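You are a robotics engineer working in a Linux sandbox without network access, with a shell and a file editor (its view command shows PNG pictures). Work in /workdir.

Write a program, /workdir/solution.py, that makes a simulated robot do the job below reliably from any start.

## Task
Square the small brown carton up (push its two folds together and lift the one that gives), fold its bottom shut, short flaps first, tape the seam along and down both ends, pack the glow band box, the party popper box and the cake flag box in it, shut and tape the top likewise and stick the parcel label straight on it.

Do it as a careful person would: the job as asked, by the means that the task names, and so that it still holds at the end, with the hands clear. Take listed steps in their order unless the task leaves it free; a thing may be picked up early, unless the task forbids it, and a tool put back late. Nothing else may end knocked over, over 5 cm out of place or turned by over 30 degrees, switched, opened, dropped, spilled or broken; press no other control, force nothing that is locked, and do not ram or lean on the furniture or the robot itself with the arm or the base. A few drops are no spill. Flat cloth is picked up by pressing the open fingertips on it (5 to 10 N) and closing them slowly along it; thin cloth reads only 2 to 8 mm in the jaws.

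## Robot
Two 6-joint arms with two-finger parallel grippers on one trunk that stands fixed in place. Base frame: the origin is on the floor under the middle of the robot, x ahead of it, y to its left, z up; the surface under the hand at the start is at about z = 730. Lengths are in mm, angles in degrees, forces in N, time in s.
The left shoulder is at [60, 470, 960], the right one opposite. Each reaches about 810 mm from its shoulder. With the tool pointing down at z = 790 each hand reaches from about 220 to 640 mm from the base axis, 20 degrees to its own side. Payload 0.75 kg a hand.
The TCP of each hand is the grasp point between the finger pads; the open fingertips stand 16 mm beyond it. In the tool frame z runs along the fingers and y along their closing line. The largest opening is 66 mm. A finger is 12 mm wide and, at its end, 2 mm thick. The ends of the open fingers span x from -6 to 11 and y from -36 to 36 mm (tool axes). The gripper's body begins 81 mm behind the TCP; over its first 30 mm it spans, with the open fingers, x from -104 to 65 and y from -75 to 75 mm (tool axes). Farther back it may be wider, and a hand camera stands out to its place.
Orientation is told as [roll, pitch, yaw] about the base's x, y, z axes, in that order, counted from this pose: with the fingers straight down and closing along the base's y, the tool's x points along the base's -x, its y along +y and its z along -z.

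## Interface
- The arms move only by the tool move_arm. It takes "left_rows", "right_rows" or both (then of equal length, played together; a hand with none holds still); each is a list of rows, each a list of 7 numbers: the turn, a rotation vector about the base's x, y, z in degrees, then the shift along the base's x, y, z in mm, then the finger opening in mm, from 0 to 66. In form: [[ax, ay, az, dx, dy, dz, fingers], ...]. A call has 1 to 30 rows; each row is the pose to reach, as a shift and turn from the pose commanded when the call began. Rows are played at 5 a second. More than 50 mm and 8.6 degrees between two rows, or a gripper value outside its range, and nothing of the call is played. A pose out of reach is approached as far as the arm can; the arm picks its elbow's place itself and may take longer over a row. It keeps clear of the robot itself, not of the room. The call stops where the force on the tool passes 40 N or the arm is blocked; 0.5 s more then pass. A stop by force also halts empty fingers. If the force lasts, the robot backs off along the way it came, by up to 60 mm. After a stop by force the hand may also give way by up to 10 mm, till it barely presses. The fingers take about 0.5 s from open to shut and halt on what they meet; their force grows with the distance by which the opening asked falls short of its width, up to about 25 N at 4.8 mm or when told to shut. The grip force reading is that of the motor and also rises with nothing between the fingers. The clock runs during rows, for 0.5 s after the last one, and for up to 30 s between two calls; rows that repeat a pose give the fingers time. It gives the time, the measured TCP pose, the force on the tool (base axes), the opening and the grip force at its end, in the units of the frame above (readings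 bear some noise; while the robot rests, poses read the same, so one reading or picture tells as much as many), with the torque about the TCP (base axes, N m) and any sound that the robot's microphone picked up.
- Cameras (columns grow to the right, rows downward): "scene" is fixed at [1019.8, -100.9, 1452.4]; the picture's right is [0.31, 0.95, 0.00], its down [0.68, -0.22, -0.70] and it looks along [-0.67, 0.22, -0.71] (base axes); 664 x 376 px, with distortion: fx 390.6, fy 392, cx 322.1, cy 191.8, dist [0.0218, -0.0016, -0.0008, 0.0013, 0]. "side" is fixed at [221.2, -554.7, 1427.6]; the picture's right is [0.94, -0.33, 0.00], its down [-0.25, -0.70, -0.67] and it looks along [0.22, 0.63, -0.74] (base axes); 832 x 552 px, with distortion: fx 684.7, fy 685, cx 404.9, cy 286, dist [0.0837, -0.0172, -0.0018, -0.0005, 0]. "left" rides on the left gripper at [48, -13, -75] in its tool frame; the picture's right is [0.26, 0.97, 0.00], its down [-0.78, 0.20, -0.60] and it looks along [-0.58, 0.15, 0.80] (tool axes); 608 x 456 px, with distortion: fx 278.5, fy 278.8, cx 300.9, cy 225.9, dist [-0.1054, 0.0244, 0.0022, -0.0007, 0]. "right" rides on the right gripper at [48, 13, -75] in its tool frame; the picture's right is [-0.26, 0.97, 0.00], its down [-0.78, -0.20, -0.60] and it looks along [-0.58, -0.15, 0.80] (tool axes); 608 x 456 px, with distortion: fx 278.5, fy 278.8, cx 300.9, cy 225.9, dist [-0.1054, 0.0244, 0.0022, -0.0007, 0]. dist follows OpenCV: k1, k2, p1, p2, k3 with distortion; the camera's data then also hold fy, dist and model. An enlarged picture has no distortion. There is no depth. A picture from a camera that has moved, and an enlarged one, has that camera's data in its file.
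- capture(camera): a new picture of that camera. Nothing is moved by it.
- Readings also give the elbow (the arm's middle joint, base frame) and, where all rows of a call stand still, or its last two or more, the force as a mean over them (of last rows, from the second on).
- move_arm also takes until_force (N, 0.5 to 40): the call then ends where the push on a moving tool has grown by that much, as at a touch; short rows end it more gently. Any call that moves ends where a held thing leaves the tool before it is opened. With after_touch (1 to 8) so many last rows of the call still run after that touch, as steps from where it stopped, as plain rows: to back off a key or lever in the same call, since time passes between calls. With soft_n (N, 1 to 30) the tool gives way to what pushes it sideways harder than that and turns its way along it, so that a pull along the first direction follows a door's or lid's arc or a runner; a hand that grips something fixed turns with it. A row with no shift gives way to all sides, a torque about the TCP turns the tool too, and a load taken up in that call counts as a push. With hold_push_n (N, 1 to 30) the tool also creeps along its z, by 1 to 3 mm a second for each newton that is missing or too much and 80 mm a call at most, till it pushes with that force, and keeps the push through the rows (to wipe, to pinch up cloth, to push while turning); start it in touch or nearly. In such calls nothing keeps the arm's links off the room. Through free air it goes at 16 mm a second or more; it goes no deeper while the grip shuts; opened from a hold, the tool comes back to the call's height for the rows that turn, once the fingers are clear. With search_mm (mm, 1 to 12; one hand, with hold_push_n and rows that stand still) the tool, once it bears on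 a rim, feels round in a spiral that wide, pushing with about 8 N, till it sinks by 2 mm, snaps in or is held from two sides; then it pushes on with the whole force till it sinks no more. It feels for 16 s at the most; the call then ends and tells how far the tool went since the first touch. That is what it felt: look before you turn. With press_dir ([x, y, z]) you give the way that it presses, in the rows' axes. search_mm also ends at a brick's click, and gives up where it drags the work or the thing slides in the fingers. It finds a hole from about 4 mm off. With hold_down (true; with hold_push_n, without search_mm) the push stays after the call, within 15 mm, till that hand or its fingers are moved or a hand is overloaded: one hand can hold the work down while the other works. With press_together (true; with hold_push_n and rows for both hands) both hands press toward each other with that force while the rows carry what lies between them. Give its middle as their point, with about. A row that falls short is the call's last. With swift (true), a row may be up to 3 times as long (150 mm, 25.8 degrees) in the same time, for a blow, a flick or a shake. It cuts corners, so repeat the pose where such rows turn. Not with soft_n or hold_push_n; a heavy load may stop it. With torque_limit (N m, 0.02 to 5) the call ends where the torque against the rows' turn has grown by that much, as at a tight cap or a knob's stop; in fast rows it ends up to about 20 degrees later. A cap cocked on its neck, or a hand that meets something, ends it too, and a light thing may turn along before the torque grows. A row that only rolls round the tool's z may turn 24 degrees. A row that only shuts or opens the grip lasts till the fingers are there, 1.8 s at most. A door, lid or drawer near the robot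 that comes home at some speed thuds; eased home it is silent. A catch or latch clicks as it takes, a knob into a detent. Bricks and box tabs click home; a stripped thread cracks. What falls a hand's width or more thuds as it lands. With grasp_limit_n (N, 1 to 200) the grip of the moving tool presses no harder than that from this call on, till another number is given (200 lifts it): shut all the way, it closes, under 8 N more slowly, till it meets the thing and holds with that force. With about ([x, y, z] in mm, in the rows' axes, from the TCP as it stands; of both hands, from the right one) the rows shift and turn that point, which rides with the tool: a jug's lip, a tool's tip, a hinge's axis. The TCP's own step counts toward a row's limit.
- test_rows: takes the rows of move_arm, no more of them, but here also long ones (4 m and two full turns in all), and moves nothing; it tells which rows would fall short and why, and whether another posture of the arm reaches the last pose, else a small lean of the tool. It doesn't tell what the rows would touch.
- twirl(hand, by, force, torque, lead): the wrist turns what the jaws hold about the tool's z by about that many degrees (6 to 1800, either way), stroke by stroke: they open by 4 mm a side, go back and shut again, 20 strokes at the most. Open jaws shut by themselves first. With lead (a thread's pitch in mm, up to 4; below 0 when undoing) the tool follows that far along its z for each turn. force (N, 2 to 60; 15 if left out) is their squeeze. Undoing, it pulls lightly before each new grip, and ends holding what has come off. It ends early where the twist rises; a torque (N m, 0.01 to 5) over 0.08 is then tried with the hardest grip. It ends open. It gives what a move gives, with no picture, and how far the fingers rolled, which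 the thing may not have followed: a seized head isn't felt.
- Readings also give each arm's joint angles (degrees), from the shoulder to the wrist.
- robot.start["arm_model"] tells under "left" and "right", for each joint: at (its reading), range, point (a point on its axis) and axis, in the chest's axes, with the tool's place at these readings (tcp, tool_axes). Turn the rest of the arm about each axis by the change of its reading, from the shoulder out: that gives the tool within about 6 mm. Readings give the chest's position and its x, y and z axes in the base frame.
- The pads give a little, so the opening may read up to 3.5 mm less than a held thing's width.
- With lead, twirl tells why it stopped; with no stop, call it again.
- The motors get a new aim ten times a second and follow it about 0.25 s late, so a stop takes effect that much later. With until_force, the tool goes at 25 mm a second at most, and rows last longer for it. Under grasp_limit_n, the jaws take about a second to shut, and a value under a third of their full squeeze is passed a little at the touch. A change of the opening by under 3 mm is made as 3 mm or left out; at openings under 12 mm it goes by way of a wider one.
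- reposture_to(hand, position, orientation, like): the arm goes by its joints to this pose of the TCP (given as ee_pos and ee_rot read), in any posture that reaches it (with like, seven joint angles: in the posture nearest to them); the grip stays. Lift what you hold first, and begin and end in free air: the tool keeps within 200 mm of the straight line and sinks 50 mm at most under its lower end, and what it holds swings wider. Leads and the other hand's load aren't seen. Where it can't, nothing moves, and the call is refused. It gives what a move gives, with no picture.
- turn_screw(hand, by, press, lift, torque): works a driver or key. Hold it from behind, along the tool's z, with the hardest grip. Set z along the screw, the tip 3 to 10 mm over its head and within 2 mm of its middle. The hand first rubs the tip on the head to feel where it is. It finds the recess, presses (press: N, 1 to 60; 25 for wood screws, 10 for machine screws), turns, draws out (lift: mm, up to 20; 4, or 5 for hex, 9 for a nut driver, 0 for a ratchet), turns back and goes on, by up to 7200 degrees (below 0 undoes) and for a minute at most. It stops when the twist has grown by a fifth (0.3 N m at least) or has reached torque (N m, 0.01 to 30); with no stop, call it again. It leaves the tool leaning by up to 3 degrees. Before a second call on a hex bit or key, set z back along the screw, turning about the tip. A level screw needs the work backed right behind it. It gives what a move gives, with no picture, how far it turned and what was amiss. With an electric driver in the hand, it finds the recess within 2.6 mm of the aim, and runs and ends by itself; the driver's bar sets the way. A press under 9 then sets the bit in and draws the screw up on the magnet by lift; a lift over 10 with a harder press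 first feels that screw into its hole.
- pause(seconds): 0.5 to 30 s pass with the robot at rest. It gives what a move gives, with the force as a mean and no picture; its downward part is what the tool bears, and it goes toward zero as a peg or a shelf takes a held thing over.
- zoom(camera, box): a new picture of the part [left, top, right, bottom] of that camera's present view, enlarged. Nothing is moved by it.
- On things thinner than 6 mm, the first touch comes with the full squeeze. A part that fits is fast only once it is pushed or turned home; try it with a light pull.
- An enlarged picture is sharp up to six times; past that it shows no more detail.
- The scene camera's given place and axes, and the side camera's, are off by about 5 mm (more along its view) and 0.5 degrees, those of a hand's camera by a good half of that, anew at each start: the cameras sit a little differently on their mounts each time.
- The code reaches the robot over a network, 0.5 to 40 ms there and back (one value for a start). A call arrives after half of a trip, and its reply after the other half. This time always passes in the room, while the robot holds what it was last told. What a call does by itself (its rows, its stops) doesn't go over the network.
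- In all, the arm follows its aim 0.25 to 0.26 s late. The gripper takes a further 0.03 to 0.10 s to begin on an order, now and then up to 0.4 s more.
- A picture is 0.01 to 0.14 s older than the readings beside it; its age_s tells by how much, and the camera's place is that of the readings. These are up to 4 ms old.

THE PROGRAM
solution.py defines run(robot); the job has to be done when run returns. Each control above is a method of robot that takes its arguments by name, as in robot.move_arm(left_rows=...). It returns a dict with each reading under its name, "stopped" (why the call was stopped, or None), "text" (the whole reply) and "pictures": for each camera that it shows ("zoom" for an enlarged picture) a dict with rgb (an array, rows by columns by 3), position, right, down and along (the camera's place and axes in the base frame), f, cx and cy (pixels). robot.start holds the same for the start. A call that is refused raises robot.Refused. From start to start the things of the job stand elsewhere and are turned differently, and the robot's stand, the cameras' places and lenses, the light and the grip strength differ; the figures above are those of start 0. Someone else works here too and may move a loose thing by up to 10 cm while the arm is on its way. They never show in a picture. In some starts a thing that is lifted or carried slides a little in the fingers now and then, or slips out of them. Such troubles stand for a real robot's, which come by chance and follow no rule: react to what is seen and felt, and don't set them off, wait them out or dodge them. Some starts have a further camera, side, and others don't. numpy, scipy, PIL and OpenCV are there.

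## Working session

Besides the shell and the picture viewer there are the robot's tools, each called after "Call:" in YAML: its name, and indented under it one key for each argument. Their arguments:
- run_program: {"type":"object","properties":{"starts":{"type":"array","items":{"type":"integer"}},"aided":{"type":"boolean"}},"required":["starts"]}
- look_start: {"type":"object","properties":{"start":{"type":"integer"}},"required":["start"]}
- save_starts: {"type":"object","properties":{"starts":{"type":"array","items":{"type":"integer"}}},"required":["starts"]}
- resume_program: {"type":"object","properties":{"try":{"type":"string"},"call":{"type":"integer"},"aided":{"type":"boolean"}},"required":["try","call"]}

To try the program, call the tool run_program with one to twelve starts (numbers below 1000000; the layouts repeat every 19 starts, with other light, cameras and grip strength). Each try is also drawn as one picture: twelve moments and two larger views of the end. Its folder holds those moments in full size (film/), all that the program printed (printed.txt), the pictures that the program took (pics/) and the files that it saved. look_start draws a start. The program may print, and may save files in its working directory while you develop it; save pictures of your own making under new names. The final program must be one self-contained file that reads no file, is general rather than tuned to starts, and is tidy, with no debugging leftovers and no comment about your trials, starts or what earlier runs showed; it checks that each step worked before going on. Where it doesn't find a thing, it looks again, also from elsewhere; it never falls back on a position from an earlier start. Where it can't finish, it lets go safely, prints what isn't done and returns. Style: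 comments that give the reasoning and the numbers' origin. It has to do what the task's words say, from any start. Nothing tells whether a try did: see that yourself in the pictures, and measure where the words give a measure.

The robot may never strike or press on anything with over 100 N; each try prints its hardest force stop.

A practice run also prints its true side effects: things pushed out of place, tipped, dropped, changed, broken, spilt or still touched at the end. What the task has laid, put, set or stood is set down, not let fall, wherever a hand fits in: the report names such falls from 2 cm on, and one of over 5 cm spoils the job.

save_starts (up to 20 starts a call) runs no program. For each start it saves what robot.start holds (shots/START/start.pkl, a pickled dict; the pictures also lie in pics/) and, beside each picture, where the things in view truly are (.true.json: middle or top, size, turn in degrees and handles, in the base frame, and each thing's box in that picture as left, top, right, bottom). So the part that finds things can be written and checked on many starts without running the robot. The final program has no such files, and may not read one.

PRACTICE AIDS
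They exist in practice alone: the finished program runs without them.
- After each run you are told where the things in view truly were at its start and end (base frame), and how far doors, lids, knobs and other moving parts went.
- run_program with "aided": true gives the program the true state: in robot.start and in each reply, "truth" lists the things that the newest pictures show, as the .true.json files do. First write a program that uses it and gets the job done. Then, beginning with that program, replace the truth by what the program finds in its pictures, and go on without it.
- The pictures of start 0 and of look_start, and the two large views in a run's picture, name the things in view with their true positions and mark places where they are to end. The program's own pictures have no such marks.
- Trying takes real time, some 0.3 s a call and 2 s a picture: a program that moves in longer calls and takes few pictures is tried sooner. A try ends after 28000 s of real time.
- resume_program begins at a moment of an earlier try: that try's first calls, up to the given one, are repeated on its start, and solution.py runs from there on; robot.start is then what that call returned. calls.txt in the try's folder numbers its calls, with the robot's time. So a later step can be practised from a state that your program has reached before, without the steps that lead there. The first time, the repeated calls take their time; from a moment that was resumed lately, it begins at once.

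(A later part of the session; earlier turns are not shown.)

Call:
run_program:
  starts: [19,24,26,29,22,27]
  aided: true

```text
start 19: the program ran to its end; ended at 194 s after 90 calls; force stops 1, the hardest at 40 N; side effects: ship carton right is still touched; ship carton left is still touched; ship poppers is still touched; ship poppers does not stay where it was left; picture: runs/080_start19/film.png
truly, at the start (base frame, mm): small brown carton middle [415.0, 80.0, 732.0], turned -111.0 degrees; glow band box middle [407.0, -246.0, 757.0], turned -5.0 degrees; small brown carton inside top [373.0, 96.0, 808.0], turned -111.0 degrees; party popper box middle [438.0, 362.0, 760.0], turned -93.0 degrees; cake flag box middle [353.0, 366.0, 755.0], turned -93.0 degrees; parcel label middle [553.0, 355.0, 814.0], turned -93.0 degrees; small brown carton back bottom flap middle [278.0, -28.0, 741.0], turned to 0.0 degrees (shut 90.0, open 0.0); small brown carton right bottom flap middle [269.0, -62.0, 734.0], turned to -0.0 degrees (shut 90.0, open 0.0); small brown carton back wall middle [361.0, -60.0, 741.0], turned to 178.0 degrees (shut 90.0, open 0.0); small brown carton right wall middle [348.0, -93.0, 734.0], turned to 2.0 degrees (shut 90.0, open 0.0); order board middle [478.0, 360.0, 734.0], turned -93.0 degrees; label feeder middle [579.0, 354.0, 776.0], turned -93.0 degrees; small brown carton front bottom flap middle [332.0, 112.0, 732.0], turned to 0.0 degrees (shut 90.0, open 0.0); small brown carton back top flap middle [444.0, -92.0, 741.0], turned to 0.0 degrees (shut 90.0, open 0.0); small brown carton right top flap middle [427.0, -124.0, 734.0], turned to -0.0 degrees (shut 90.0, open 0.0); small brown carton left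 bottom flap middle [348.0, 143.0, 738.0], turned to 0.0 degrees (shut 90.0, open 0.0)
truly, at the end (base frame, mm): small brown carton middle [386.0, 120.0, 743.0], turned -96.0 degrees; glow band box middle [407.0, -246.0, 757.0], turned -5.0 degrees; small brown carton inside top [342.0, 133.0, 819.0], turned -96.0 degrees; party popper box middle [440.0, 346.0, 784.0], turned -95.0 degrees; cake flag box middle [353.0, 367.0, 755.0], turned -93.0 degrees; parcel label middle [553.0, 356.0, 814.0], turned -93.0 degrees; small brown carton left wall middle [399.0, 237.0, 808.0], turned to 88.6 degrees (shut 90.0, open 0.0); small brown carton right wall middle [374.0, 16.0, 830.0], turned to 88.6 degrees (shut 90.0, open 0.0); small brown carton left top flap middle [483.0, 227.0, 808.0], turned to 0.0 degrees (shut 90.0, open 0.0); small brown carton right bottom flap middle [289.0, 25.0, 830.0], turned to -0.0 degrees (shut 90.0, open 0.0); small brown carton right top flap middle [458.0, 6.0, 830.0], turned to -0.0 degrees (shut 90.0, open 0.0); small brown carton left bottom flap middle [314.0, 246.0, 808.0], turned to 0.4 degrees (shut 90.0, open 0.0); small brown carton back wall middle [387.0, 132.0, 896.0], turned to 91.4 degrees (shut 90.0, open 0.0); order board middle [478.0, 360.0, 734.0], turned -93.0 degrees; small brown carton back bottom flap middle [299.0, 142.0, 896.0], turned to 0.1 degrees (shut 90.0, open 0.0); small brown carton back top flap middle [475.0, 122.0, 896.0], turned to 0.1 degrees (shut 90.0, open 0.0)
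truly, parts that move: small brown carton back bottom flap turns from 90 (shut) to 0 (open) degrees: 0 at the start, 0 to 0.1 on the way, 0.1 at the end; small brown carton right bottom flap turns from 90 (shut) to 0 (open) degrees: -0 at the start, -0 to -0 on the way, -0 at the end; small brown carton back wall turns from 90 (shut) to 0 (open) degrees: 178 at the start, 75.7 to 178 on the way, 91.4 at the end; small brown carton right wall turns from 90 (shut) to 0 (open) degrees: 2 at the start, 2 to 104.3 on the way, 88.6 at the end; small brown carton front bottom flap turns from 90 (shut) to 0 (open) degrees: 0 at the start, 0 to 0.2 on the way, 0.2 at the end; small brown carton back top flap turns from 90 (shut) to 0 (open) degrees: 0 at the start, 0 to 0.1 on the way, 0.1 at the end; small brown carton right top flap turns from 90 (shut) to 0 (open) degrees: -0 at the start, -0 to -0 on the way, -0 at the end; small brown carton left bottom flap turns from 90 (shut) to 0 (open) degrees: 0 at the start, 0 to 0.4 on the way, 0.4 at the end

start 24: the program ran to its end; ended at 167 s after 88 calls; force stops 0; side effects: ship carton right is still touched; picture: runs/080_start24/film.png
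truly, at the start (base frame, mm): small brown carton middle [317.0, 84.0, 732.0], turned -75.0 degrees; glow band box middle [329.0, -228.0, 757.0], turned 1.0 degrees; small brown carton inside top [274.0, 73.0, 808.0], turned -75.0 degrees; party popper box middle [448.0, 334.0, 760.0], turned 88.0 degrees; cake flag box middle [533.0, 331.0, 755.0], turned 88.0 degrees; parcel label middle [333.0, 337.0, 814.0], turned 88.0 degrees; label feeder middle [307.0, 338.0, 776.0], turned 88.0 degrees; small brown carton back wall middle [355.0, -61.0, 741.0], turned to 178.0 degrees (shut 90.0, open 0.0); order board middle [408.0, 335.0, 734.0], turned 88.0 degrees; small brown carton back top flap middle [441.0, -38.0, 741.0], turned to 0.0 degrees (shut 90.0, open 0.0); small brown carton back bottom flap middle [269.0, -84.0, 741.0], turned to 0.0 degrees (shut 90.0, open 0.0); small brown carton left wall middle [308.0, 118.0, 738.0], turned to 2.0 degrees (shut 90.0, open 0.0); small brown carton front top flap middle [403.0, 107.0, 732.0], turned to 0.0 degrees (shut 90.0, open 0.0); small brown carton front bottom flap middle [231.0, 61.0, 732.0], turned to 0.0 degrees (shut 90.0, open 0.0); small brown carton left top flap middle [390.0, 140.0, 738.0], turned to 0.0 degrees (shut 90.0, open 0.0); small brown carton left bottom flap middle [226.0, 96.0, 738.0], turned to 0.0 degrees (shut 90.0, open 0.0)
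truly, at the end (base frame, mm): small brown carton middle [436.0, 112.0, 742.0], turned -109.0 degrees; glow band box middle [329.0, -228.0, 757.0], turned 1.0 degrees; small brown carton inside top [396.0, 133.0, 818.0], turned -109.0 degrees; party popper box middle [455.0, 364.0, 760.0], turned 86.0 degrees; cake flag box middle [533.0, 332.0, 755.0], turned 88.0 degrees; parcel label middle [333.0, 338.0, 814.0], turned 88.0 degrees; small brown carton right wall middle [399.0, 4.0, 829.0], turned to 82.5 degrees (shut 90.0, open 0.0); small brown carton right bottom flap middle [319.0, 31.0, 828.0], turned to -0.0 degrees (shut 90.0, open 0.0); small brown carton right top flap middle [480.0, -23.0, 828.0], turned to 0.0 degrees (shut 90.0, open 0.0); small brown carton left wall middle [470.0, 215.0, 809.0], turned to 82.5 degrees (shut 90.0, open 0.0); small brown carton back wall middle [434.0, 107.0, 895.0], turned to 97.5 degrees (shut 90.0, open 0.0); small brown carton left bottom flap middle [390.0, 242.0, 809.0], turned to 1.5 degrees (shut 90.0, open 0.0); small brown carton left top flap middle [551.0, 188.0, 809.0], turned to -0.0 degrees (shut 90.0, open 0.0); small brown carton back bottom flap middle [350.0, 136.0, 895.0], turned to 0.0 degrees (shut 90.0, open 0.0); small brown carton back top flap middle [518.0, 79.0, 895.0], turned to 0.0 degrees (shut 90.0, open 0.0); small brown carton front bottom flap middle [352.0, 141.0, 742.0], turned to 0.5 degrees (shut 90.0, open 0.0)
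truly, parts that move: small brown carton back wall turns from 90 (shut) to 0 (open) degrees: 178 at the start, 74.4 to 178 on the way, 97.5 at the end; small brown carton back top flap turns from 90 (shut) to 0 (open) degrees: 0 at the start, 0 to 0 on the way, 0 at the end; small brown carton back bottom flap turns from 90 (shut) to 0 (open) degrees: 0 at the start, 0 to 0 on the way, 0 at the end; small brown carton left wall turns from 90 (shut) to 0 (open) degrees: 2 at the start, 2 to 105.5 on the way, 82.5 at the end; small brown carton front top flap turns from 90 (shut) to 0 (open) degrees: 0 at the start, 0 to 0.2 on the way, 0.1 at the end; small brown carton front bottom flap turns from 90 (shut) to 0 (open) degrees: 0 at the start, 0 to 0.6 on the way, 0.5 at the end; small brown carton left top flap turns from 90 (shut) to 0 (open) degrees: 0 at the start, 0 to 0 on the way, -0 at the end; small brown carton left bottom flap turns from 90 (shut) to 0 (open) degrees: 0 at the start, 0 to 2 on the way, 1.5 at the end

start 26: the program ran to its end; ended at 1197 s after 581 calls; force stops 0; side effects: none; picture: runs/080_start26/film.png
truly, at the start (base frame, mm): small brown carton middle [380.0, 105.0, 732.0], turned -90.0 degrees; glow band box middle [350.0, -225.0, 757.0], turned 0.0 degrees; small brown carton inside top [335.0, 105.0, 808.0], turned -90.0 degrees; party popper box middle [360.0, 335.0, 760.0], turned -90.0 degrees; cake flag box middle [275.0, 335.0, 755.0], turned -90.0 degrees; parcel label middle [475.0, 335.0, 814.0], turned -90.0 degrees; order board middle [400.0, 335.0, 734.0], turned -90.0 degrees; label feeder middle [501.0, 335.0, 776.0], turned -90.0 degrees; small brown carton back bottom flap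 middle [291.0, -45.0, 741.0], turned to 0.0 degrees (shut 90.0, open 0.0); small brown carton back wall middle [380.0, -45.0, 741.0], turned to 178.0 degrees (shut 90.0, open 0.0); small brown carton right bottom flap middle [295.0, -80.0, 734.0], turned to -0.0 degrees (shut 90.0, open 0.0); small brown carton left wall middle [380.0, 140.0, 738.0], turned to 2.0 degrees (shut 90.0, open 0.0); small brown carton left bottom flap middle [295.0, 140.0, 738.0], turned to 0.0 degrees (shut 90.0, open 0.0); small brown carton front bottom flap middle [291.0, 105.0, 732.0], turned to 0.0 degrees (shut 90.0, open 0.0); yellow birthday t-shirt middle [350.0, 619.0, 758.0], its own corners (two of the hem, then the upper outer ends) [[287.0, 637.0, 732.0], [316.0, 550.0, 732.0], [346.0, 523.0, 731.0], [306.0, 701.0, 731.0]], the middle of its top edge [450.0, 598.0, 732.0], 20% lying open; small brown carton left top flap middle [465.0, 140.0, 738.0], turned to 0.0 degrees (shut 90.0, open 0.0)
truly, at the end (base frame, mm): small brown carton middle [432.0, -6.0, 782.0], turned -98.0 degrees; glow band box middle [311.0, 10.0, 755.0], turned -99.0 degrees; small brown carton inside top [356.0, 5.0, 738.0], turned -98.0 degrees; party popper box middle [373.0, -55.0, 758.0], turned 84.0 degrees; cake flag box middle [382.0, 55.0, 753.0], turned 85.0 degrees; parcel label middle [390.0, -3.0, 835.0], turned 172.0 degrees; small brown carton left top flap middle [368.0, 74.0, 829.0], turned to 90.0 degrees (shut 90.0, open 0.0); small brown carton right top flap middle [344.0, -71.0, 829.0], turned to 90.0 degrees (shut 90.0, open 0.0); small brown carton back top flap middle [317.0, 4.0, 833.0], turned to 90.3 degrees (shut 90.0, open 0.0); small brown carton front top flap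 middle [395.0, -1.0, 833.0], turned to 90.2 degrees (shut 90.0, open 0.0); small brown carton right wall middle [340.0, -109.0, 782.0], turned to 87.4 degrees (shut 90.0, open 0.0); small brown carton left wall middle [372.0, 112.0, 782.0], turned to 87.4 degrees (shut 90.0, open 0.0); small brown carton back wall middle [280.0, 10.0, 782.0], turned to 92.6 degrees (shut 90.0, open 0.0); small brown carton left bottom flap middle [368.0, 74.0, 735.0], turned to 89.7 degrees (shut 90.0, open 0.0); small brown carton right bottom flap middle [344.0, -71.0, 735.0], turned to 89.7 degrees (shut 90.0, open 0.0); red tape gun middle [411.0, -346.0, 768.0], turned -1.0 degrees
truly, parts that move: small brown carton back bottom flap turns from 90 (shut) to 0 (open) degrees: 0 at the start, 0 to 90.3 on the way, 90 at the end; small brown carton back wall turns from 90 (shut) to 0 (open) degrees: 178 at the start, 45 to 178 on the way, 92.6 at the end; small brown carton right bottom flap turns from 90 (shut) to 0 (open) degrees: -0 at the start, -0 to 121.6 on the way, 89.7 at the end; small brown carton left wall turns from 90 (shut) to 0 (open) degrees: 2 at the start, 2 to 135 on the way, 87.4 at the end; small brown carton left bottom flap turns from 90 (shut) to 0 (open) degrees: 0 at the start, 0 to 127.9 on the way, 89.7 at the end; small brown carton front bottom flap turns from 90 (shut) to 0 (open) degrees: 0 at the start, 0 to 90.3 on the way, 90 at the end; small brown carton left top flap turns from 90 (shut) to 0 (open) degrees: 0 at the start, -1.3 to 119.5 on the way, 90 at the end; small brown carton front top flap turns from 90 (shut) to 0 (open) degrees: 0 at the start, -23.3 to 90.3 on the way, 90.2 at the end

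start 29: the program ran to its end; ended at 741 s after 368 calls; force stops 0; side effects: none; picture: runs/080_start29/film.png
truly, at the start (base frame, mm): small brown carton middle [347.0, 59.0, 732.0], turned -102.0 degrees; glow band box middle [312.0, -261.0, 757.0], turned -11.0 degrees; small brown carton inside top [303.0, 68.0, 808.0], turned -102.0 degrees; party popper box middle [320.0, 323.0, 760.0], turned -86.0 degrees; cake flag box middle [236.0, 317.0, 755.0], turned -86.0 degrees; parcel label middle [435.0, 331.0, 814.0], turned -86.0 degrees; small brown carton back wall middle [317.0, -88.0, 741.0], turned to 178.0 degrees (shut 90.0, open 0.0); small brown carton back top flap middle [404.0, -106.0, 741.0], turned to 0.0 degrees (shut 90.0, open 0.0); small brown carton left wall middle [354.0, 94.0, 738.0], turned to 2.0 degrees (shut 90.0, open 0.0); small brown carton front top flap middle [434.0, 41.0, 732.0], turned to 0.0 degrees (shut 90.0, open 0.0); small brown carton left top flap middle [437.0, 77.0, 738.0], turned to 0.0 degrees (shut 90.0, open 0.0); small brown carton back bottom flap middle [230.0, -70.0, 741.0], turned to 0.0 degrees (shut 90.0, open 0.0); small brown carton front bottom flap middle [260.0, 77.0, 732.0], turned to 0.0 degrees (shut 90.0, open 0.0); small brown carton left bottom flap middle [271.0, 111.0, 738.0], turned to 0.0 degrees (shut 90.0, open 0.0); label feeder middle [461.0, 332.0, 776.0], turned -86.0 degrees; order board middle [360.0, 326.0, 734.0], turned -86.0 degrees
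truly, at the end (base frame, mm): small brown carton middle [326.0, 8.0, 857.0], turned 77.0 degrees; glow band box middle [312.0, -261.0, 757.0], turned -11.0 degrees; small brown carton inside top [365.0, -1.0, 778.0], turned 77.0 degrees; party popper box middle [320.0, 323.0, 760.0], turned -86.0 degrees; cake flag box middle [236.0, 317.0, 755.0], turned -86.0 degrees; parcel label middle [435.0, 331.0, 814.0], turned -86.0 degrees; small brown carton left top flap middle [407.0, -126.0, 887.0], turned to 0.1 degrees (shut 90.0, open 0.0); small brown carton front top flap middle [371.0, -3.0, 933.0], turned to -1.4 degrees (shut 90.0, open 0.0); small brown carton right top flap middle [459.0, 91.0, 887.0], turned to 0.7 degrees (shut 90.0, open 0.0); small brown carton left wall middle [363.0, -115.0, 816.0], turned to 89.8 degrees (shut 90.0, open 0.0); small brown carton right wall middle [415.0, 102.0, 816.0], turned to 89.8 degrees (shut 90.0, open 0.0); small brown carton back top flap middle [498.0, -32.0, 849.0], turned to -0.3 degrees (shut 90.0, open 0.0); small brown carton left bottom flap middle [346.0, -72.0, 775.0], turned to 87.4 degrees (shut 90.0, open 0.0); small brown carton right bottom flap middle [380.0, 71.0, 775.0], turned to 87.6 degrees (shut 90.0, open 0.0); small brown carton front bottom flap middle [312.0, 12.0, 779.0], turned to 52.2 degrees (shut 90.0, open 0.0); small brown carton back wall middle [452.0, -21.0, 774.0], turned to 90.2 degrees (shut 90.0, open 0.0)
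truly, parts that move: small brown carton back wall turns from 90 (shut) to 0 (open) degrees: 178 at the start, 45 to 178 on the way, 90.2 at the end; small brown carton back top flap turns from 90 (shut) to 0 (open) degrees: 0 at the start, -0.3 to 13.6 on the way, -0.3 at the end; small brown carton left wall turns from 90 (shut) to 0 (open) degrees: 2 at the start, 2 to 135 on the way, 89.8 at the end; small brown carton front top flap turns from 90 (shut) to 0 (open) degrees: 0 at the start, -10.5 to 0.9 on the way, -1.4 at the end; small brown carton left top flap turns from 90 (shut) to 0 (open) degrees: 0 at the start, 0 to 1.2 on the way, 0.1 at the end; small brown carton back bottom flap turns from 90 (shut) to 0 (open) degrees: 0 at the start, 0 to 90.3 on the way, 59.2 at the end; small brown carton front bottom flap turns from 90 (shut) to 0 (open) degrees: 0 at the start, 0 to 90.3 on the way, 52.2 at the end; small brown carton left bottom flap turns from 90 (shut) to 0 (open) degrees: 0 at the start, 0 to 126.7 on the way, 87.4 at the end

start 22: the program ran to its end; ended at 760 s after 373 calls; force stops 1, the hardest at 48 N; side effects: ship poppers is still touched; picture: runs/080_start22/film.png
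truly, at the start (base frame, mm): small brown carton middle [395.0, 62.0, 732.0], turned -80.0 degrees; glow band box middle [325.0, -264.0, 757.0], turned 6.0 degrees; small brown carton inside top [351.0, 55.0, 808.0], turned -80.0 degrees; party popper box middle [394.0, 352.0, 760.0], turned -99.0 degrees; cake flag box middle [310.0, 365.0, 755.0], turned -99.0 degrees; parcel label middle [507.0, 335.0, 814.0], turned -99.0 degrees; small brown carton back bottom flap middle [332.0, -100.0, 741.0], turned to 0.0 degrees (shut 90.0, open 0.0); small brown carton front bottom flap middle [307.0, 48.0, 732.0], turned to 0.0 degrees (shut 90.0, open 0.0); label feeder middle [533.0, 331.0, 776.0], turned -99.0 degrees; small brown carton left bottom flap middle [305.0, 83.0, 738.0], turned to 0.0 degrees (shut 90.0, open 0.0); small brown carton back wall middle [419.0, -86.0, 741.0], turned to 178.0 degrees (shut 90.0, open 0.0); order board middle [433.0, 346.0, 734.0], turned -99.0 degrees; small brown carton left wall middle [389.0, 97.0, 738.0], turned to 2.0 degrees (shut 90.0, open 0.0); small brown carton back top flap middle [507.0, -71.0, 741.0], turned to 0.0 degrees (shut 90.0, open 0.0); small brown carton front top flap middle [482.0, 77.0, 732.0], turned to 0.0 degrees (shut 90.0, open 0.0); small brown carton left top flap middle [473.0, 111.0, 738.0], turned to 0.0 degrees (shut 90.0, open 0.0)
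truly, at the end (base frame, mm): small brown carton middle [309.0, 34.0, 782.0], turned 77.0 degrees; glow band box middle [415.0, 36.0, 803.0], turned 97.0 degrees; small brown carton inside top [384.0, 16.0, 738.0], turned 77.0 degrees; party popper box middle [360.0, 41.0, 834.0], turned -108.0 degrees; cake flag box middle [310.0, 365.0, 755.0], turned -99.0 degrees; parcel label middle [507.0, 335.0, 814.0], turned -99.0 degrees; small brown carton front top flap middle [306.0, 34.0, 871.0], turned to -5.1 degrees (shut 90.0, open 0.0); small brown carton front bottom flap middle [346.0, 25.0, 732.0], turned to 90.0 degrees (shut 90.0, open 0.0); small brown carton back wall middle [459.0, -2.0, 782.0], turned to 90.1 degrees (shut 90.0, open 0.0); small brown carton left top flap middle [358.0, -93.0, 867.0], turned to -0.3 degrees (shut 90.0, open 0.0); small brown carton back bottom flap middle [422.0, 7.0, 732.0], turned to 90.0 degrees (shut 90.0, open 0.0); small brown carton back top flap middle [465.0, -4.0, 871.0], turned to -9.7 degrees (shut 90.0, open 0.0); small brown carton left bottom flap middle [367.0, -56.0, 735.0], turned to 89.7 degrees (shut 90.0, open 0.0); small brown carton left wall middle [358.0, -93.0, 782.0], turned to 89.9 degrees (shut 90.0, open 0.0); small brown carton right bottom flap middle [401.0, 87.0, 735.0], turned to 89.7 degrees (shut 90.0, open 0.0); small brown carton right top flap middle [410.0, 125.0, 867.0], turned to -1.5 degrees (shut 90.0, open 0.0)
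truly, parts that move: small brown carton back bottom flap turns from 90 (shut) to 0 (open) degrees: 0 at the start, 0 to 90.3 on the way, 90 at the end; small brown carton front bottom flap turns from 90 (shut) to 0 (open) degrees: 0 at the start, 0 to 90.3 on the way, 90 at the end; small brown carton left bottom flap turns from 90 (shut) to 0 (open) degrees: 0 at the start, 0 to 130.6 on the way, 89.7 at the end; small brown carton back wall turns from 90 (shut) to 0 (open) degrees: 178 at the start, 45 to 178 on the way, 90.1 at the end; small brown carton left wall turns from 90 (shut) to 0 (open) degrees: 2 at the start, 2 to 135 on the way, 89.9 at the end; small brown carton back top flap turns from 90 (shut) to 0 (open) degrees: 0 at the start, -26 to 11.9 on the way, -9.7 at the end; small brown carton front top flap turns from 90 (shut) to 0 (open) degrees: 0 at the start, -23.7 to 0.8 on the way, -5.1 at the end; small brown carton left top flap turns from 90 (shut) to 0 (open) degrees: 0 at the start, -0.3 to 0.1 on the way, -0.3 at the end

start 27: the program ran to its end; ended at 247 s after 142 calls; force stops 1, the hardest at 40 N; side effects: ship carton is still touched; ship carton right is still touched; ship carton left is still touched; ship carton back bottom is still touched; picture: runs/080_start27/film.png
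truly, at the start (base frame, mm): small brown carton middle [380.0, 105.0, 732.0], turned -90.0 degrees; glow band box middle [516.0, -326.0, 757.0], turned -103.0 degrees; small brown carton inside top [335.0, 105.0, 808.0], turned -90.0 degrees; party popper box middle [360.0, 335.0, 760.0], turned -90.0 degrees; cake flag box middle [275.0, 335.0, 755.0], turned -90.0 degrees; parcel label middle [475.0, 335.0, 814.0], turned -90.0 degrees; small brown carton back bottom flap middle [291.0, -45.0, 741.0], turned to 0.0 degrees (shut 90.0, open 0.0); label feeder middle [501.0, 335.0, 776.0], turned -90.0 degrees; small brown carton back wall middle [380.0, -45.0, 741.0], turned to 178.0 degrees (shut 90.0, open 0.0); small brown carton front bottom flap middle [291.0, 105.0, 732.0], turned to 0.0 degrees (shut 90.0, open 0.0); order board middle [400.0, 335.0, 734.0], turned -90.0 degrees; small brown carton left bottom flap middle [295.0, 140.0, 738.0], turned to 0.0 degrees (shut 90.0, open 0.0); small brown carton left wall middle [380.0, 140.0, 738.0], turned to 2.0 degrees (shut 90.0, open 0.0); small brown carton back top flap middle [469.0, -45.0, 741.0], turned to 0.0 degrees (shut 90.0, open 0.0); small brown carton right top flap middle [465.0, -80.0, 734.0], turned to -0.0 degrees (shut 90.0, open 0.0); small brown carton front top flap middle [469.0, 105.0, 732.0], turned to 0.0 degrees (shut 90.0, open 0.0)
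truly, at the end (base frame, mm): small brown carton middle [290.0, 81.0, 748.0], turned -90.0 degrees; glow band box middle [516.0, -326.0, 757.0], turned -103.0 degrees; small brown carton inside top [235.0, 87.0, 818.0], turned -90.0 degrees; party popper box middle [360.0, 335.0, 760.0], turned -90.0 degrees; cake flag box middle [275.0, 335.0, 755.0], turned -90.0 degrees; parcel label middle [475.0, 335.0, 814.0], turned -90.0 degrees; small brown carton left wall middle [288.0, 118.0, 761.0], turned to 9.3 degrees (shut 90.0, open 0.0); small brown carton right wall middle [288.0, -102.0, 777.0], turned to 9.3 degrees (shut 90.0, open 0.0); small brown carton left top flap middle [372.0, 119.0, 772.0], turned to 0.1 degrees (shut 90.0, open 0.0); small brown carton left bottom flap middle [203.0, 118.0, 753.0], turned to -6.4 degrees (shut 90.0, open 0.0); small brown carton back wall middle [286.0, -64.0, 789.0], turned to 170.7 degrees (shut 90.0, open 0.0); small brown carton right bottom flap middle [205.0, -104.0, 759.0], turned to -8.9 degrees (shut 90.0, open 0.0); small brown carton right top flap middle [372.0, -101.0, 788.0], turned to 0.0 degrees (shut 90.0, open 0.0); small brown carton front top flap middle [378.0, 82.0, 760.0], turned to 0.1 degrees (shut 90.0, open 0.0); small brown carton front bottom flap middle [201.0, 80.0, 741.0], turned to 7.5 degrees (shut 90.0, open 0.0); small brown carton back bottom flap middle [199.0, -66.0, 770.0], turned to 10.2 degrees (shut 90.0, open 0.0)
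truly, parts that move: small brown carton back bottom flap turns from 90 (shut) to 0 (open) degrees: 0 at the start, 0 to 10.3 on the way, 10.2 at the end; small brown carton back wall turns from 90 (shut) to 0 (open) degrees: 178 at the start, 165.9 to 178 on the way, 170.7 at the end; small brown carton front bottom flap turns from 90 (shut) to 0 (open) degrees: 0 at the start, 0 to 7.5 on the way, 7.5 at the end; small brown carton left bottom flap turns from 90 (shut) to 0 (open) degrees: 0 at the start, -6.4 to 0.4 on the way, -6.4 at the end; small brown carton left wall turns from 90 (shut) to 0 (open) degrees: 2 at the start, 2 to 14.1 on the way, 9.3 at the end; small brown carton back top flap turns from 90 (shut) to 0 (open) degrees: 0 at the start, 0 to 0.4 on the way, 0.4 at the end; small brown carton right top flap turns from 90 (shut) to 0 (open) degrees: -0 at the start, -0.1 to -0 on the way, 0 at the end; small brown carton front top flap turns from 90 (shut) to 0 (open) degrees: 0 at the start, 0 to 0.2 on the way, 0.1 at the end
```

```bash
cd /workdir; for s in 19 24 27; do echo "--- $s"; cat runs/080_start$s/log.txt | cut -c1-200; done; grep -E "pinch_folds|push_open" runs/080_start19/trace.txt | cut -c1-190
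```

```text
--- 19
== 0 looking round at call 0, 0s
   glow b:[1,-3] party :[5,-2] cake f:[4,-1] tape g:[-1,-4] label :[4,-2] order :[5,-2] tape g:[-1,-3] carton:[2,-3]
== 1 squaring the carton at call 45, 121s
#49 carton v28 [390.1,6.5] az 68.6 sh 2 [0,0,0,0] r0.55 | true [388.1,10] az 69.0 sh 2 [0,0,0,0] 
#57 carton v30 [374.2,39.4] az 83.9 sh 2 [0,0,0,0] r0.57 | true [371.2,41.5] az 84.0 sh 2 [0,0,0,0] 
#78 carton v32 None  | true [386.2,124.5] az 85.0 sh 54 [0,0,0,0] 6s
#82 carton v34 None  | true [386.2,124.5] az 85.0 sh 54 [0,0,0,0] 10s
#86 carton v36 [388.7,122] az 84.3 sh 55 [0,0,0,0] r0.41 | true [386.2,124.5] az 85.0 sh 54 [0,0,0,0] 14s
#90 STOPPED stopped in row 7 (left hand): the force on the tool passed its limit at 40 N (the readings
FAILED #90 ['square:1371', 'push_open:1406', 'move:307', 'play:1855', 'play:293']
--- 24
== 0 looking round at call 0, 0s
   glow b:[-8,0] party :[-8,-0] cake f:[-8,-1] tape g:[-9,1] label :[-8,1] order :[-8,-0] tape g:[-9,0] carton:[-9,0]
== 1 squaring the carton at call 45, 110s
#49 carton v28 [326.7,14.4] az 104.3 sh 2 [0,0,0,0] r0.53 | true [336.4,11.6] az 105.0 sh 2 [0,0,0,0] 
#57 carton v30 [387.1,23.4] az 70.3 sh 2 [0,0,0,0] r0.59 | true [395.4,23.6] az 70.0 sh 2 [0,0,0,0] 
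#65 carton v32 [390.5,29.6] az 69.1 sh 2 [0,0,0,0] r0.58 | true [399.1,29] az 69.0 sh 2 [0,0,0,0] 
#82 carton v34 [412.4,71.1] az 71.2 sh 54 [0,0,0,0] r0.54 | true [420.6,71.1] az 71.0 sh 54 [0,0,0,0] 5s
#85   moved party popper box [448.0, 328.0, 771.0] [447.0, 308.0, 790.0] 87.0
#88   moved party popper box [448.0, 319.0, 790.0] [455.0, 364.0, 760.0] 86.0
FAILED #88 Trouble('the right arm does not reach [409.  61. 861.]') ['square:1371', 'push_open:1410', 'move:307', 'plan:262']
--- 27
== 0 looking round at call 0, 0s
   glow b:[-1,-6] party :[6,-3] cake f:[6,-3] tape g:[-1,-3] label :[5,-5] order :[6,-4] tape g:[-2,-5] carton:[2,-4]
== 1 squaring the carton at call 45, 103s
#49 carton v28 [382.2,26.2] az 89.3 sh 2 [0,0,0,0] r0.59 | true [380,30] az 90.0 sh 2 [0,0,0,0] 
#57 carton v30 [296.6,20.7] az 93.3 sh 2 [0,0,0,0] r0.48 | true [294.2,23.2] az 94.0 sh 2 [0,0,0,0] 
#65 carton v32 [288.6,18.4] az 91.0 sh 2 [0,0,0,0] r0.48 | true [286.6,21.1] az 92.0 sh 2 [0,0,0,0] 
#73 carton v34 [288.5,19] az 90.8 sh 2 [0,0,0,0] r0.48 | true [286.6,21.1] az 92.0 sh 2 [0,0,0,0] 
#85 carton v36 [297.1,-29] az 91.1 sh 2 [0,0,0,0] r0.44 | true [294.6,-26.9] az 92.0 sh 2 [0,0,0,0] 
#93 carton v38 [285.5,17.8] az 90.2 sh 2 [0,0,0,0] r0.50 | true [283.3,20.1] az 91.0 sh 2 [0,0,0,0] 
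#107 carton v40 [295.4,-28.2] az 91.3 sh 2 [0,0,0,0] r0.45 | true [292.6,-25.9] az 92.0 sh 2 [0,0,0,0] 
#115 carton v42 [284.8,18.6] az 90.0 sh 2 [0,0,0,0] r0.50 | true [282.3,21.1] az 91.0 sh 2 [0,0,0,0] 
#127 carton v44 [289.6,-37] az 90.3 sh 2 [0,0,0,0] r0.46 | true [287.3,-33.9] az 91.0 sh 2 [0,0,0,0] 
#135 carton v46 [286.2,18.9] az 90.6 sh 2 [0,0,0,0] r0.50 | true [285.6,21.1] az 92.0 sh 2 [0,0,0,0] 
#142 STOPPED stopped in row 7 (left hand): the force on the tool passed its limit at 40 N (the readings
FAILED #142 ['square:1371', 'push_open:1406', 'move:307', 'play:1855', 'play:293']
#59 pinch_folds:1378 l p=[398,241,748] e=[2.4,0.9,4.2] F=[-12,9,16] w=48.7 r p=[353,-161,749] e=[0.9,1.5,5.3] F=[-10,-14,21] w=51.2 
#60 pinch_folds:1382 l p=[398,242,748] e=[1.8,-0.1,1.2] F=[7,-3,-2] w=49.8 r p=[355,-143,750] e=[-0.3,-2.8,-1.8] F=[-8,-9,3] w=49.8 
#61 pinch_folds:1384 l p=[398,244,749] e=[2.2,2,1.4] F=[0,12,-1] w=50.0 r p=[357,-140,751] e=[2.7,2.3,-0.1] F=[-1,-12,-5] w=50.0 
#62 pinch_folds:1382 l p=[398,242,748] e=[1.6,0.4,1.3] F=[4,-1,-2] w=50.0 r p=[354,-142,750] e=[-0.9,-2.6,-2.7] F=[-7,-7,3] w=50.0 
#63 pinch_folds:1384 l p=[398,243,748] e=[2.2,1.7,1.1] F=[2,11,1] w=50.0 r p=[356,-140,752] e=[1.5,2.2,-1.1] F=[-0,-11,-4] w=50.0 
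#64 pinch_folds:1382 l p=[398,243,748] e=[2.1,1.2,1.3] F=[0,0,-4] w=50.0 r p=[354,-142,751] e=[-0.5,-2,-2.3] F=[-7,-6,3] w=50.0 
#65 pinch_folds:1384 l p=[399,244,749] e=[2.9,2.8,1.5] F=[-2,14,1] w=50.0 r p=[357,-140,753] e=[2.1,1.6,-1.1] F=[-1,-13,-4] w=50.0 
#66 pinch_folds:1389 l p=[399,244,749] e=[2.6,2.2,1.7] F=[1,13,-3] w=50.0 r p=[356,-138,771] e=[0.7,1.8,-3.1] F=[-2,-14,-6] w=50.0 
#67 push_open:1406 l p=[398,235,749] e=[3.1,2.4,-0.5] F=[-5,20,5] w=50.0 r p=[355,-141,795] e=[0.8,1.1,-2] F=[6,-8,-4] w=50.0 
#68 push_open:1406 l p=[392,187,748] e=[2.6,2.4,-1.1] F=[-6,15,4] w=50.0 r p=[351,-160,850] e=[-1.9,-2,-2] F=[-1,-5,-2] w=50.0 
#69 push_open:1406 l p=[386,140,748] e=[1.2,1.2,-0.3] F=[-3,9,4] w=50.0 r p=[353,-154,889] e=[-0.2,-0.6,2.6] F=[-3,-6,-0] w=50.0 
#70 push_open:1406 l p=[385,130,747] e=[1.3,-0.8,0.3] F=[2,4,2] w=50.0 r p=[358,-110,900] e=[-0.3,1.7,4.4] F=[-5,-8,6] w=50.1 
#71 push_open:1408 r p=[362,-83,897] e=[0.3,-7,6.1] F=[-13,-18,21] w=50.8 
#72 push_open:1409 l p=[390,187,921] e=[-0.1,0,-0.5] F=[0,-1,-6] w=50.0 
#73 push_open:1410 r p=[368,-9,844] e=[-1.9,-6,-10.7] F=[-9,-14,0] w=50.0 
#74 push_open:1411 r p=[354,-139,951] e=[-1.1,-1,-1.1] F=[0,0,-6] w=50.0 
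#88 push_open:1397 l p=[413,280,760] e=[8.4,-7.3,12] F=[-5,4,15] w=50.3 r p=[372,-39,865] e=[-1,0.2,-1.9] F=[-4,-8,6] w=50.0 
#89 push_open:1406 l p=[413,259,762] e=[9.8,-5.1,13.9] F=[-5,4,19] w=50.0 r p=[371,-30,879] e=[-2.9,-0.8,-5.6] F=[-9,-11,1] w=50.0 
#90 push_open:1406 l p=[411,247,772] e=[0,0,0] F=[-2,4,6] w=49.7 r p=[374,5,879] e=[0,0,0] F=[7,9,0] w=50.0 
```

```bash
cd /workdir; cat runs/080_start26/log.txt | cut -c1-170 | sed 's/| true None//'
```

```text
== 0 looking round at call 0, 0s
   glow b:[-3,3] party :[-6,-0] cake f:[-6,-2] tape g:[-2,4] label :[-6,-1] order :[-6,-0] tape g:[-2,3] carton:[-5,-0]
== 1 squaring the carton at call 45, 117s
#49 carton v28 [375.7,32] az 90.2 sh 2 [0,0,0,0] r0.54 | true [380,30] az 90.0 sh 2 [0,0,0,0] 
#57 carton v30 [331.1,39.5] az 85.7 sh 2 [0,0,0,0] r0.56 | true [336.8,38.2] az 86.0 sh 2 [0,0,0,0] 
#74 carton v32 [327.7,-15.8] az 86.0 sh 82 [0,0,0,0] r0.51 | true [331.1,-19.7] az 85.0 sh 82 [0,0,0,0] 
== 2 standing it bottom up at call 74, 187s
#92 carton v34 [332.1,-0.7] az 82.1 sh 88 [1,0,4,0] r0.46 | true [334.5,-1.6] az 81.0 sh 89 [0,0,0,0] 
== 3 folding the short bottom flaps at call 92, 221s
#102 carton v36 [330.3,1.4] az 82.0 sh 87 [65,0,65,-2] r0.47 | true [333.4,-0.5] az 81.0 sh 88 [68,0,64,0] 
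== 4 shutting the bottom at call 102, 242s
#116 carton v38 [350,1.2] az 82.3 sh 87 [90,0,87,62] r0.45 | true [353.5,-2.9] az 82.0 sh 88 [89,0,86,61] 
#134 carton v40 [346.4,1.7] az 83.6 sh 87 [90,88,90,88] r0.62 | true [350.7,-2.6] az 83.0 sh 88 [90,90,90,90] 
== 5 taping the bottom at call 134, 316s
#137 tape gun v41 [404.6,-339.5,768] yaw 1.2 r0.75  
#139 stays tape gun False True
#152 held_gun v44 [51.8,-16.5,57.9] hang 51.6 r0.48 | true [49.5,-16.5,36.6] hang 48.3 
#170 held_gun v46 None  | true [50.9,-16.5,34.3] hang 46.1 
#199 carton v48 [346.6,-1] az 83.6 sh 87 [90,88,90,88] r0.52 | true [350.7,-2.6] az 83.0 sh 88 [90,90,90,90] 
== 6 turning it round at call 199, 518s
#208 carton v50 [352.3,1.2] az 133.8 sh 87 [90,88,90,87] r0.51 | true [355.3,-1.1] az 133.0 sh 88 [90,90,90,90] 
#217 carton v52 [348.2,1] az 222.6 sh 87 [90,75,90,75] r0.48 | true [352.1,-0.8] az 222.0 sh 88 [90,90,90,90] 
#227 carton v54 [350.7,1.5] az 263.3 sh 87 [90,88,90,88] r0.52 | true [355.3,-1.4] az 263.0 sh 88 [90,90,90,90] 
== 7 taping the rest of the bottom at call 227, 583s
#232 tape gun v55 [408.2,-339.9,768] yaw 0.7 r0.78  
#234 stays tape gun False True
#248 held_gun v58 [45.8,-16.5,61.9] hang 56.4 r0.45 | true [44.4,-16.5,49.9] hang 57.2 
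#278 carton v60 [350.9,1.7] az 83.7 sh 87 [90,88,90,62] r0.50 | true [353.3,0.6] az 83.0 sh 88 [90,90,90,90] 
== 8 turning it over at call 278, 747s
#296 carton v62 [463.7,8.1] az 90.9 sh 90 [0,0,0,0] r0.47 | true [468,0] az 90.0 sh 90 [0,0,0,0] 
#308 carton v64 [360.8,-1.3] az 84.0 sh 90 [0,0,3,-2] r0.47 | true [364.5,-3.1] az 83.0 sh 92 [-1,0,-0,0] 
== 9 spreading the top flaps at call 308, 809s
#316 carton v66 [359.9,-3.5] az 80.6 sh 90 [0,-8,3,-10] r0.47 | true [364.1,-5.1] az 80.0 sh 92 [-1,-8,-0,-8] 
== 10 packing the glow band box at call 316, 822s
#319 glow band box v67 [347.4,-222.6,757] yaw 0.3 r0.75 | true [350,-225,757] yaw 0.0 
#338 carton v71 [359.2,-3.1] az 80.8 sh 90 [0,-10,0,-8] r0.41 | true [365.1,-6.1] az 80.0 sh 92 [-1,-8,-0,-8] 3s
== 11 packing the party popper box at call 338, 856s
#341 party popper box v72 [353.5,333.2,760] yaw 90.4 r0.81 | true [360,335,760] yaw -90.0 
#343 stays party popper box False True
#358 carton v76 [358.5,0.5] az 79.0 sh 90 [0,-8,0,-10] r0.38 | true [361.9,-0.4] az 79.0 sh 92 [-1,-8,-0,-8] 3s
== 12 packing the cake flag box at call 358, 889s
#361 cake flag box v77 [268.4,333.1,755] yaw 90.5 r0.74 | true [275,335,755] yaw -90.0 
#363 stays cake flag box False True
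#380 carton v81 [353,1.7] az 78.8 sh 90 [0,-8,0,-8] r0.37 | true [356.7,-0.7] az 78.0 sh 92 [-1,-8,-0,-8] 3s
== 13 folding the short top flaps at call 380, 924s
#390 carton v83 [353.5,1.7] az 79.1 sh 90 [63,-8,63,-10] r0.51 | true [356.7,-0.7] az 78.0 sh 92 [66,-8,64,-8] 
== 14 shutting the top at call 390, 947s
#404 carton v85 [360.2,1.5] az 79.1 sh 90 [87,-8,87,68] r0.51 | true [363.9,-0.4] az 79.0 sh 92 [87,-8,89,69] 
#422 carton v87 [360,5.1] az 80.4 sh 90 [90,88,90,88] r0.60 | true [364.1,1.9] az 80.0 sh 92 [90,90,90,90] 
== 15 taping the top at call 422, 1030s
#425 tape gun v88 [411,-344.1,768] yaw -2.3 r0.77  
#427 stays tape gun False True
#441 held_gun v91 [50.1,-16.5,46.7] hang 47.6 r0.58 | true [48.9,-16.5,38] hang 49.2 
#467 carton v93 [360.9,2.8] az 80.5 sh 90 [90,88,90,90] r0.50 | true [364.1,1] az 80.0 sh 93 [90,90,90,90] 
== 16 turning it round at call 467, 1199s
#471   moved glow band box [410.0, -8.0, 755.0] [389.0, 29.0, 755.0] 132.0
#471   moved party popper box [350.0, 59.0, 758.0] [300.0, 22.0, 758.0] -44.0
#471   moved cake flag box [337.0, -50.0, 753.0] [380.0, -54.0, 753.0] -44.0
#476 carton v95 [351.9,2.2] az 133.6 sh 90 [90,90,90,87] r0.45 | true [354.8,0.8] az 133.0 sh 93 [90,90,90,90] 
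#481   moved glow band box [389.0, 30.0, 755.0] [324.0, 36.0, 756.0] -139.0
#481   moved party popper box [300.0, 23.0, 758.0] [329.0, -53.0, 758.0] 44.0
#481   moved cake flag box [380.0, -53.0, 753.0] [408.0, 24.0, 754.0] 44.0
#486 carton v97 [349.9,1.5] az 223.5 sh 90 [90,75,90,75] r0.48 | true [353.2,-0.3] az 222.0 sh 93 [90,90,90,90] 
#491   moved glow band box [324.0, 36.0, 755.0] [309.0, 8.0, 755.0] -99.0
#491   moved party popper box [329.0, -54.0, 758.0] [371.0, -57.0, 758.0] 84.0
#491   moved cake flag box [407.0, 25.0, 753.0] [380.0, 53.0, 753.0] 85.0
#496 carton v99 [349.9,1.8] az 261.9 sh 90 [90,88,90,90] r0.49 | true [353.6,-0.7] az 262.0 sh 93 [90,90,90,90] 
== 17 taping the rest of the top at call 496, 1269s
#501 tape gun v100 [407.2,-339.5,768] yaw 1.0 r0.78  
#503 stays tape gun False True
#517 held_gun v103 [49.2,-16.5,51.5] hang 48.7 r0.50 | true [48.7,-16.5,38.7] hang 49.7 
#544 carton v105 [349.9,2.2] az 82.5 sh 90 [90,70,90,70] r0.46 | true [353.6,0.3] az 82.0 sh 93 [90,90,90,90] 
== 18 sticking the label on at call 544, 1454s
#547 label feeder v106 [494.5,333.7,776.5] yaw -0.2 r0.69 | true [501,335,776.5] yaw 0.0 
#557   moved parcel label [477.0, 335.0, 822.0] [432.0, 338.0, 910.0] -90.0
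#581 carton v112 [351.2,3.4] az 82.0 sh 90 [90,94,90,95] r0.48 | true [355.6,1.3] az 82.0 sh 93 [90,90,90,90] 
== done at call 581, 1534s
```

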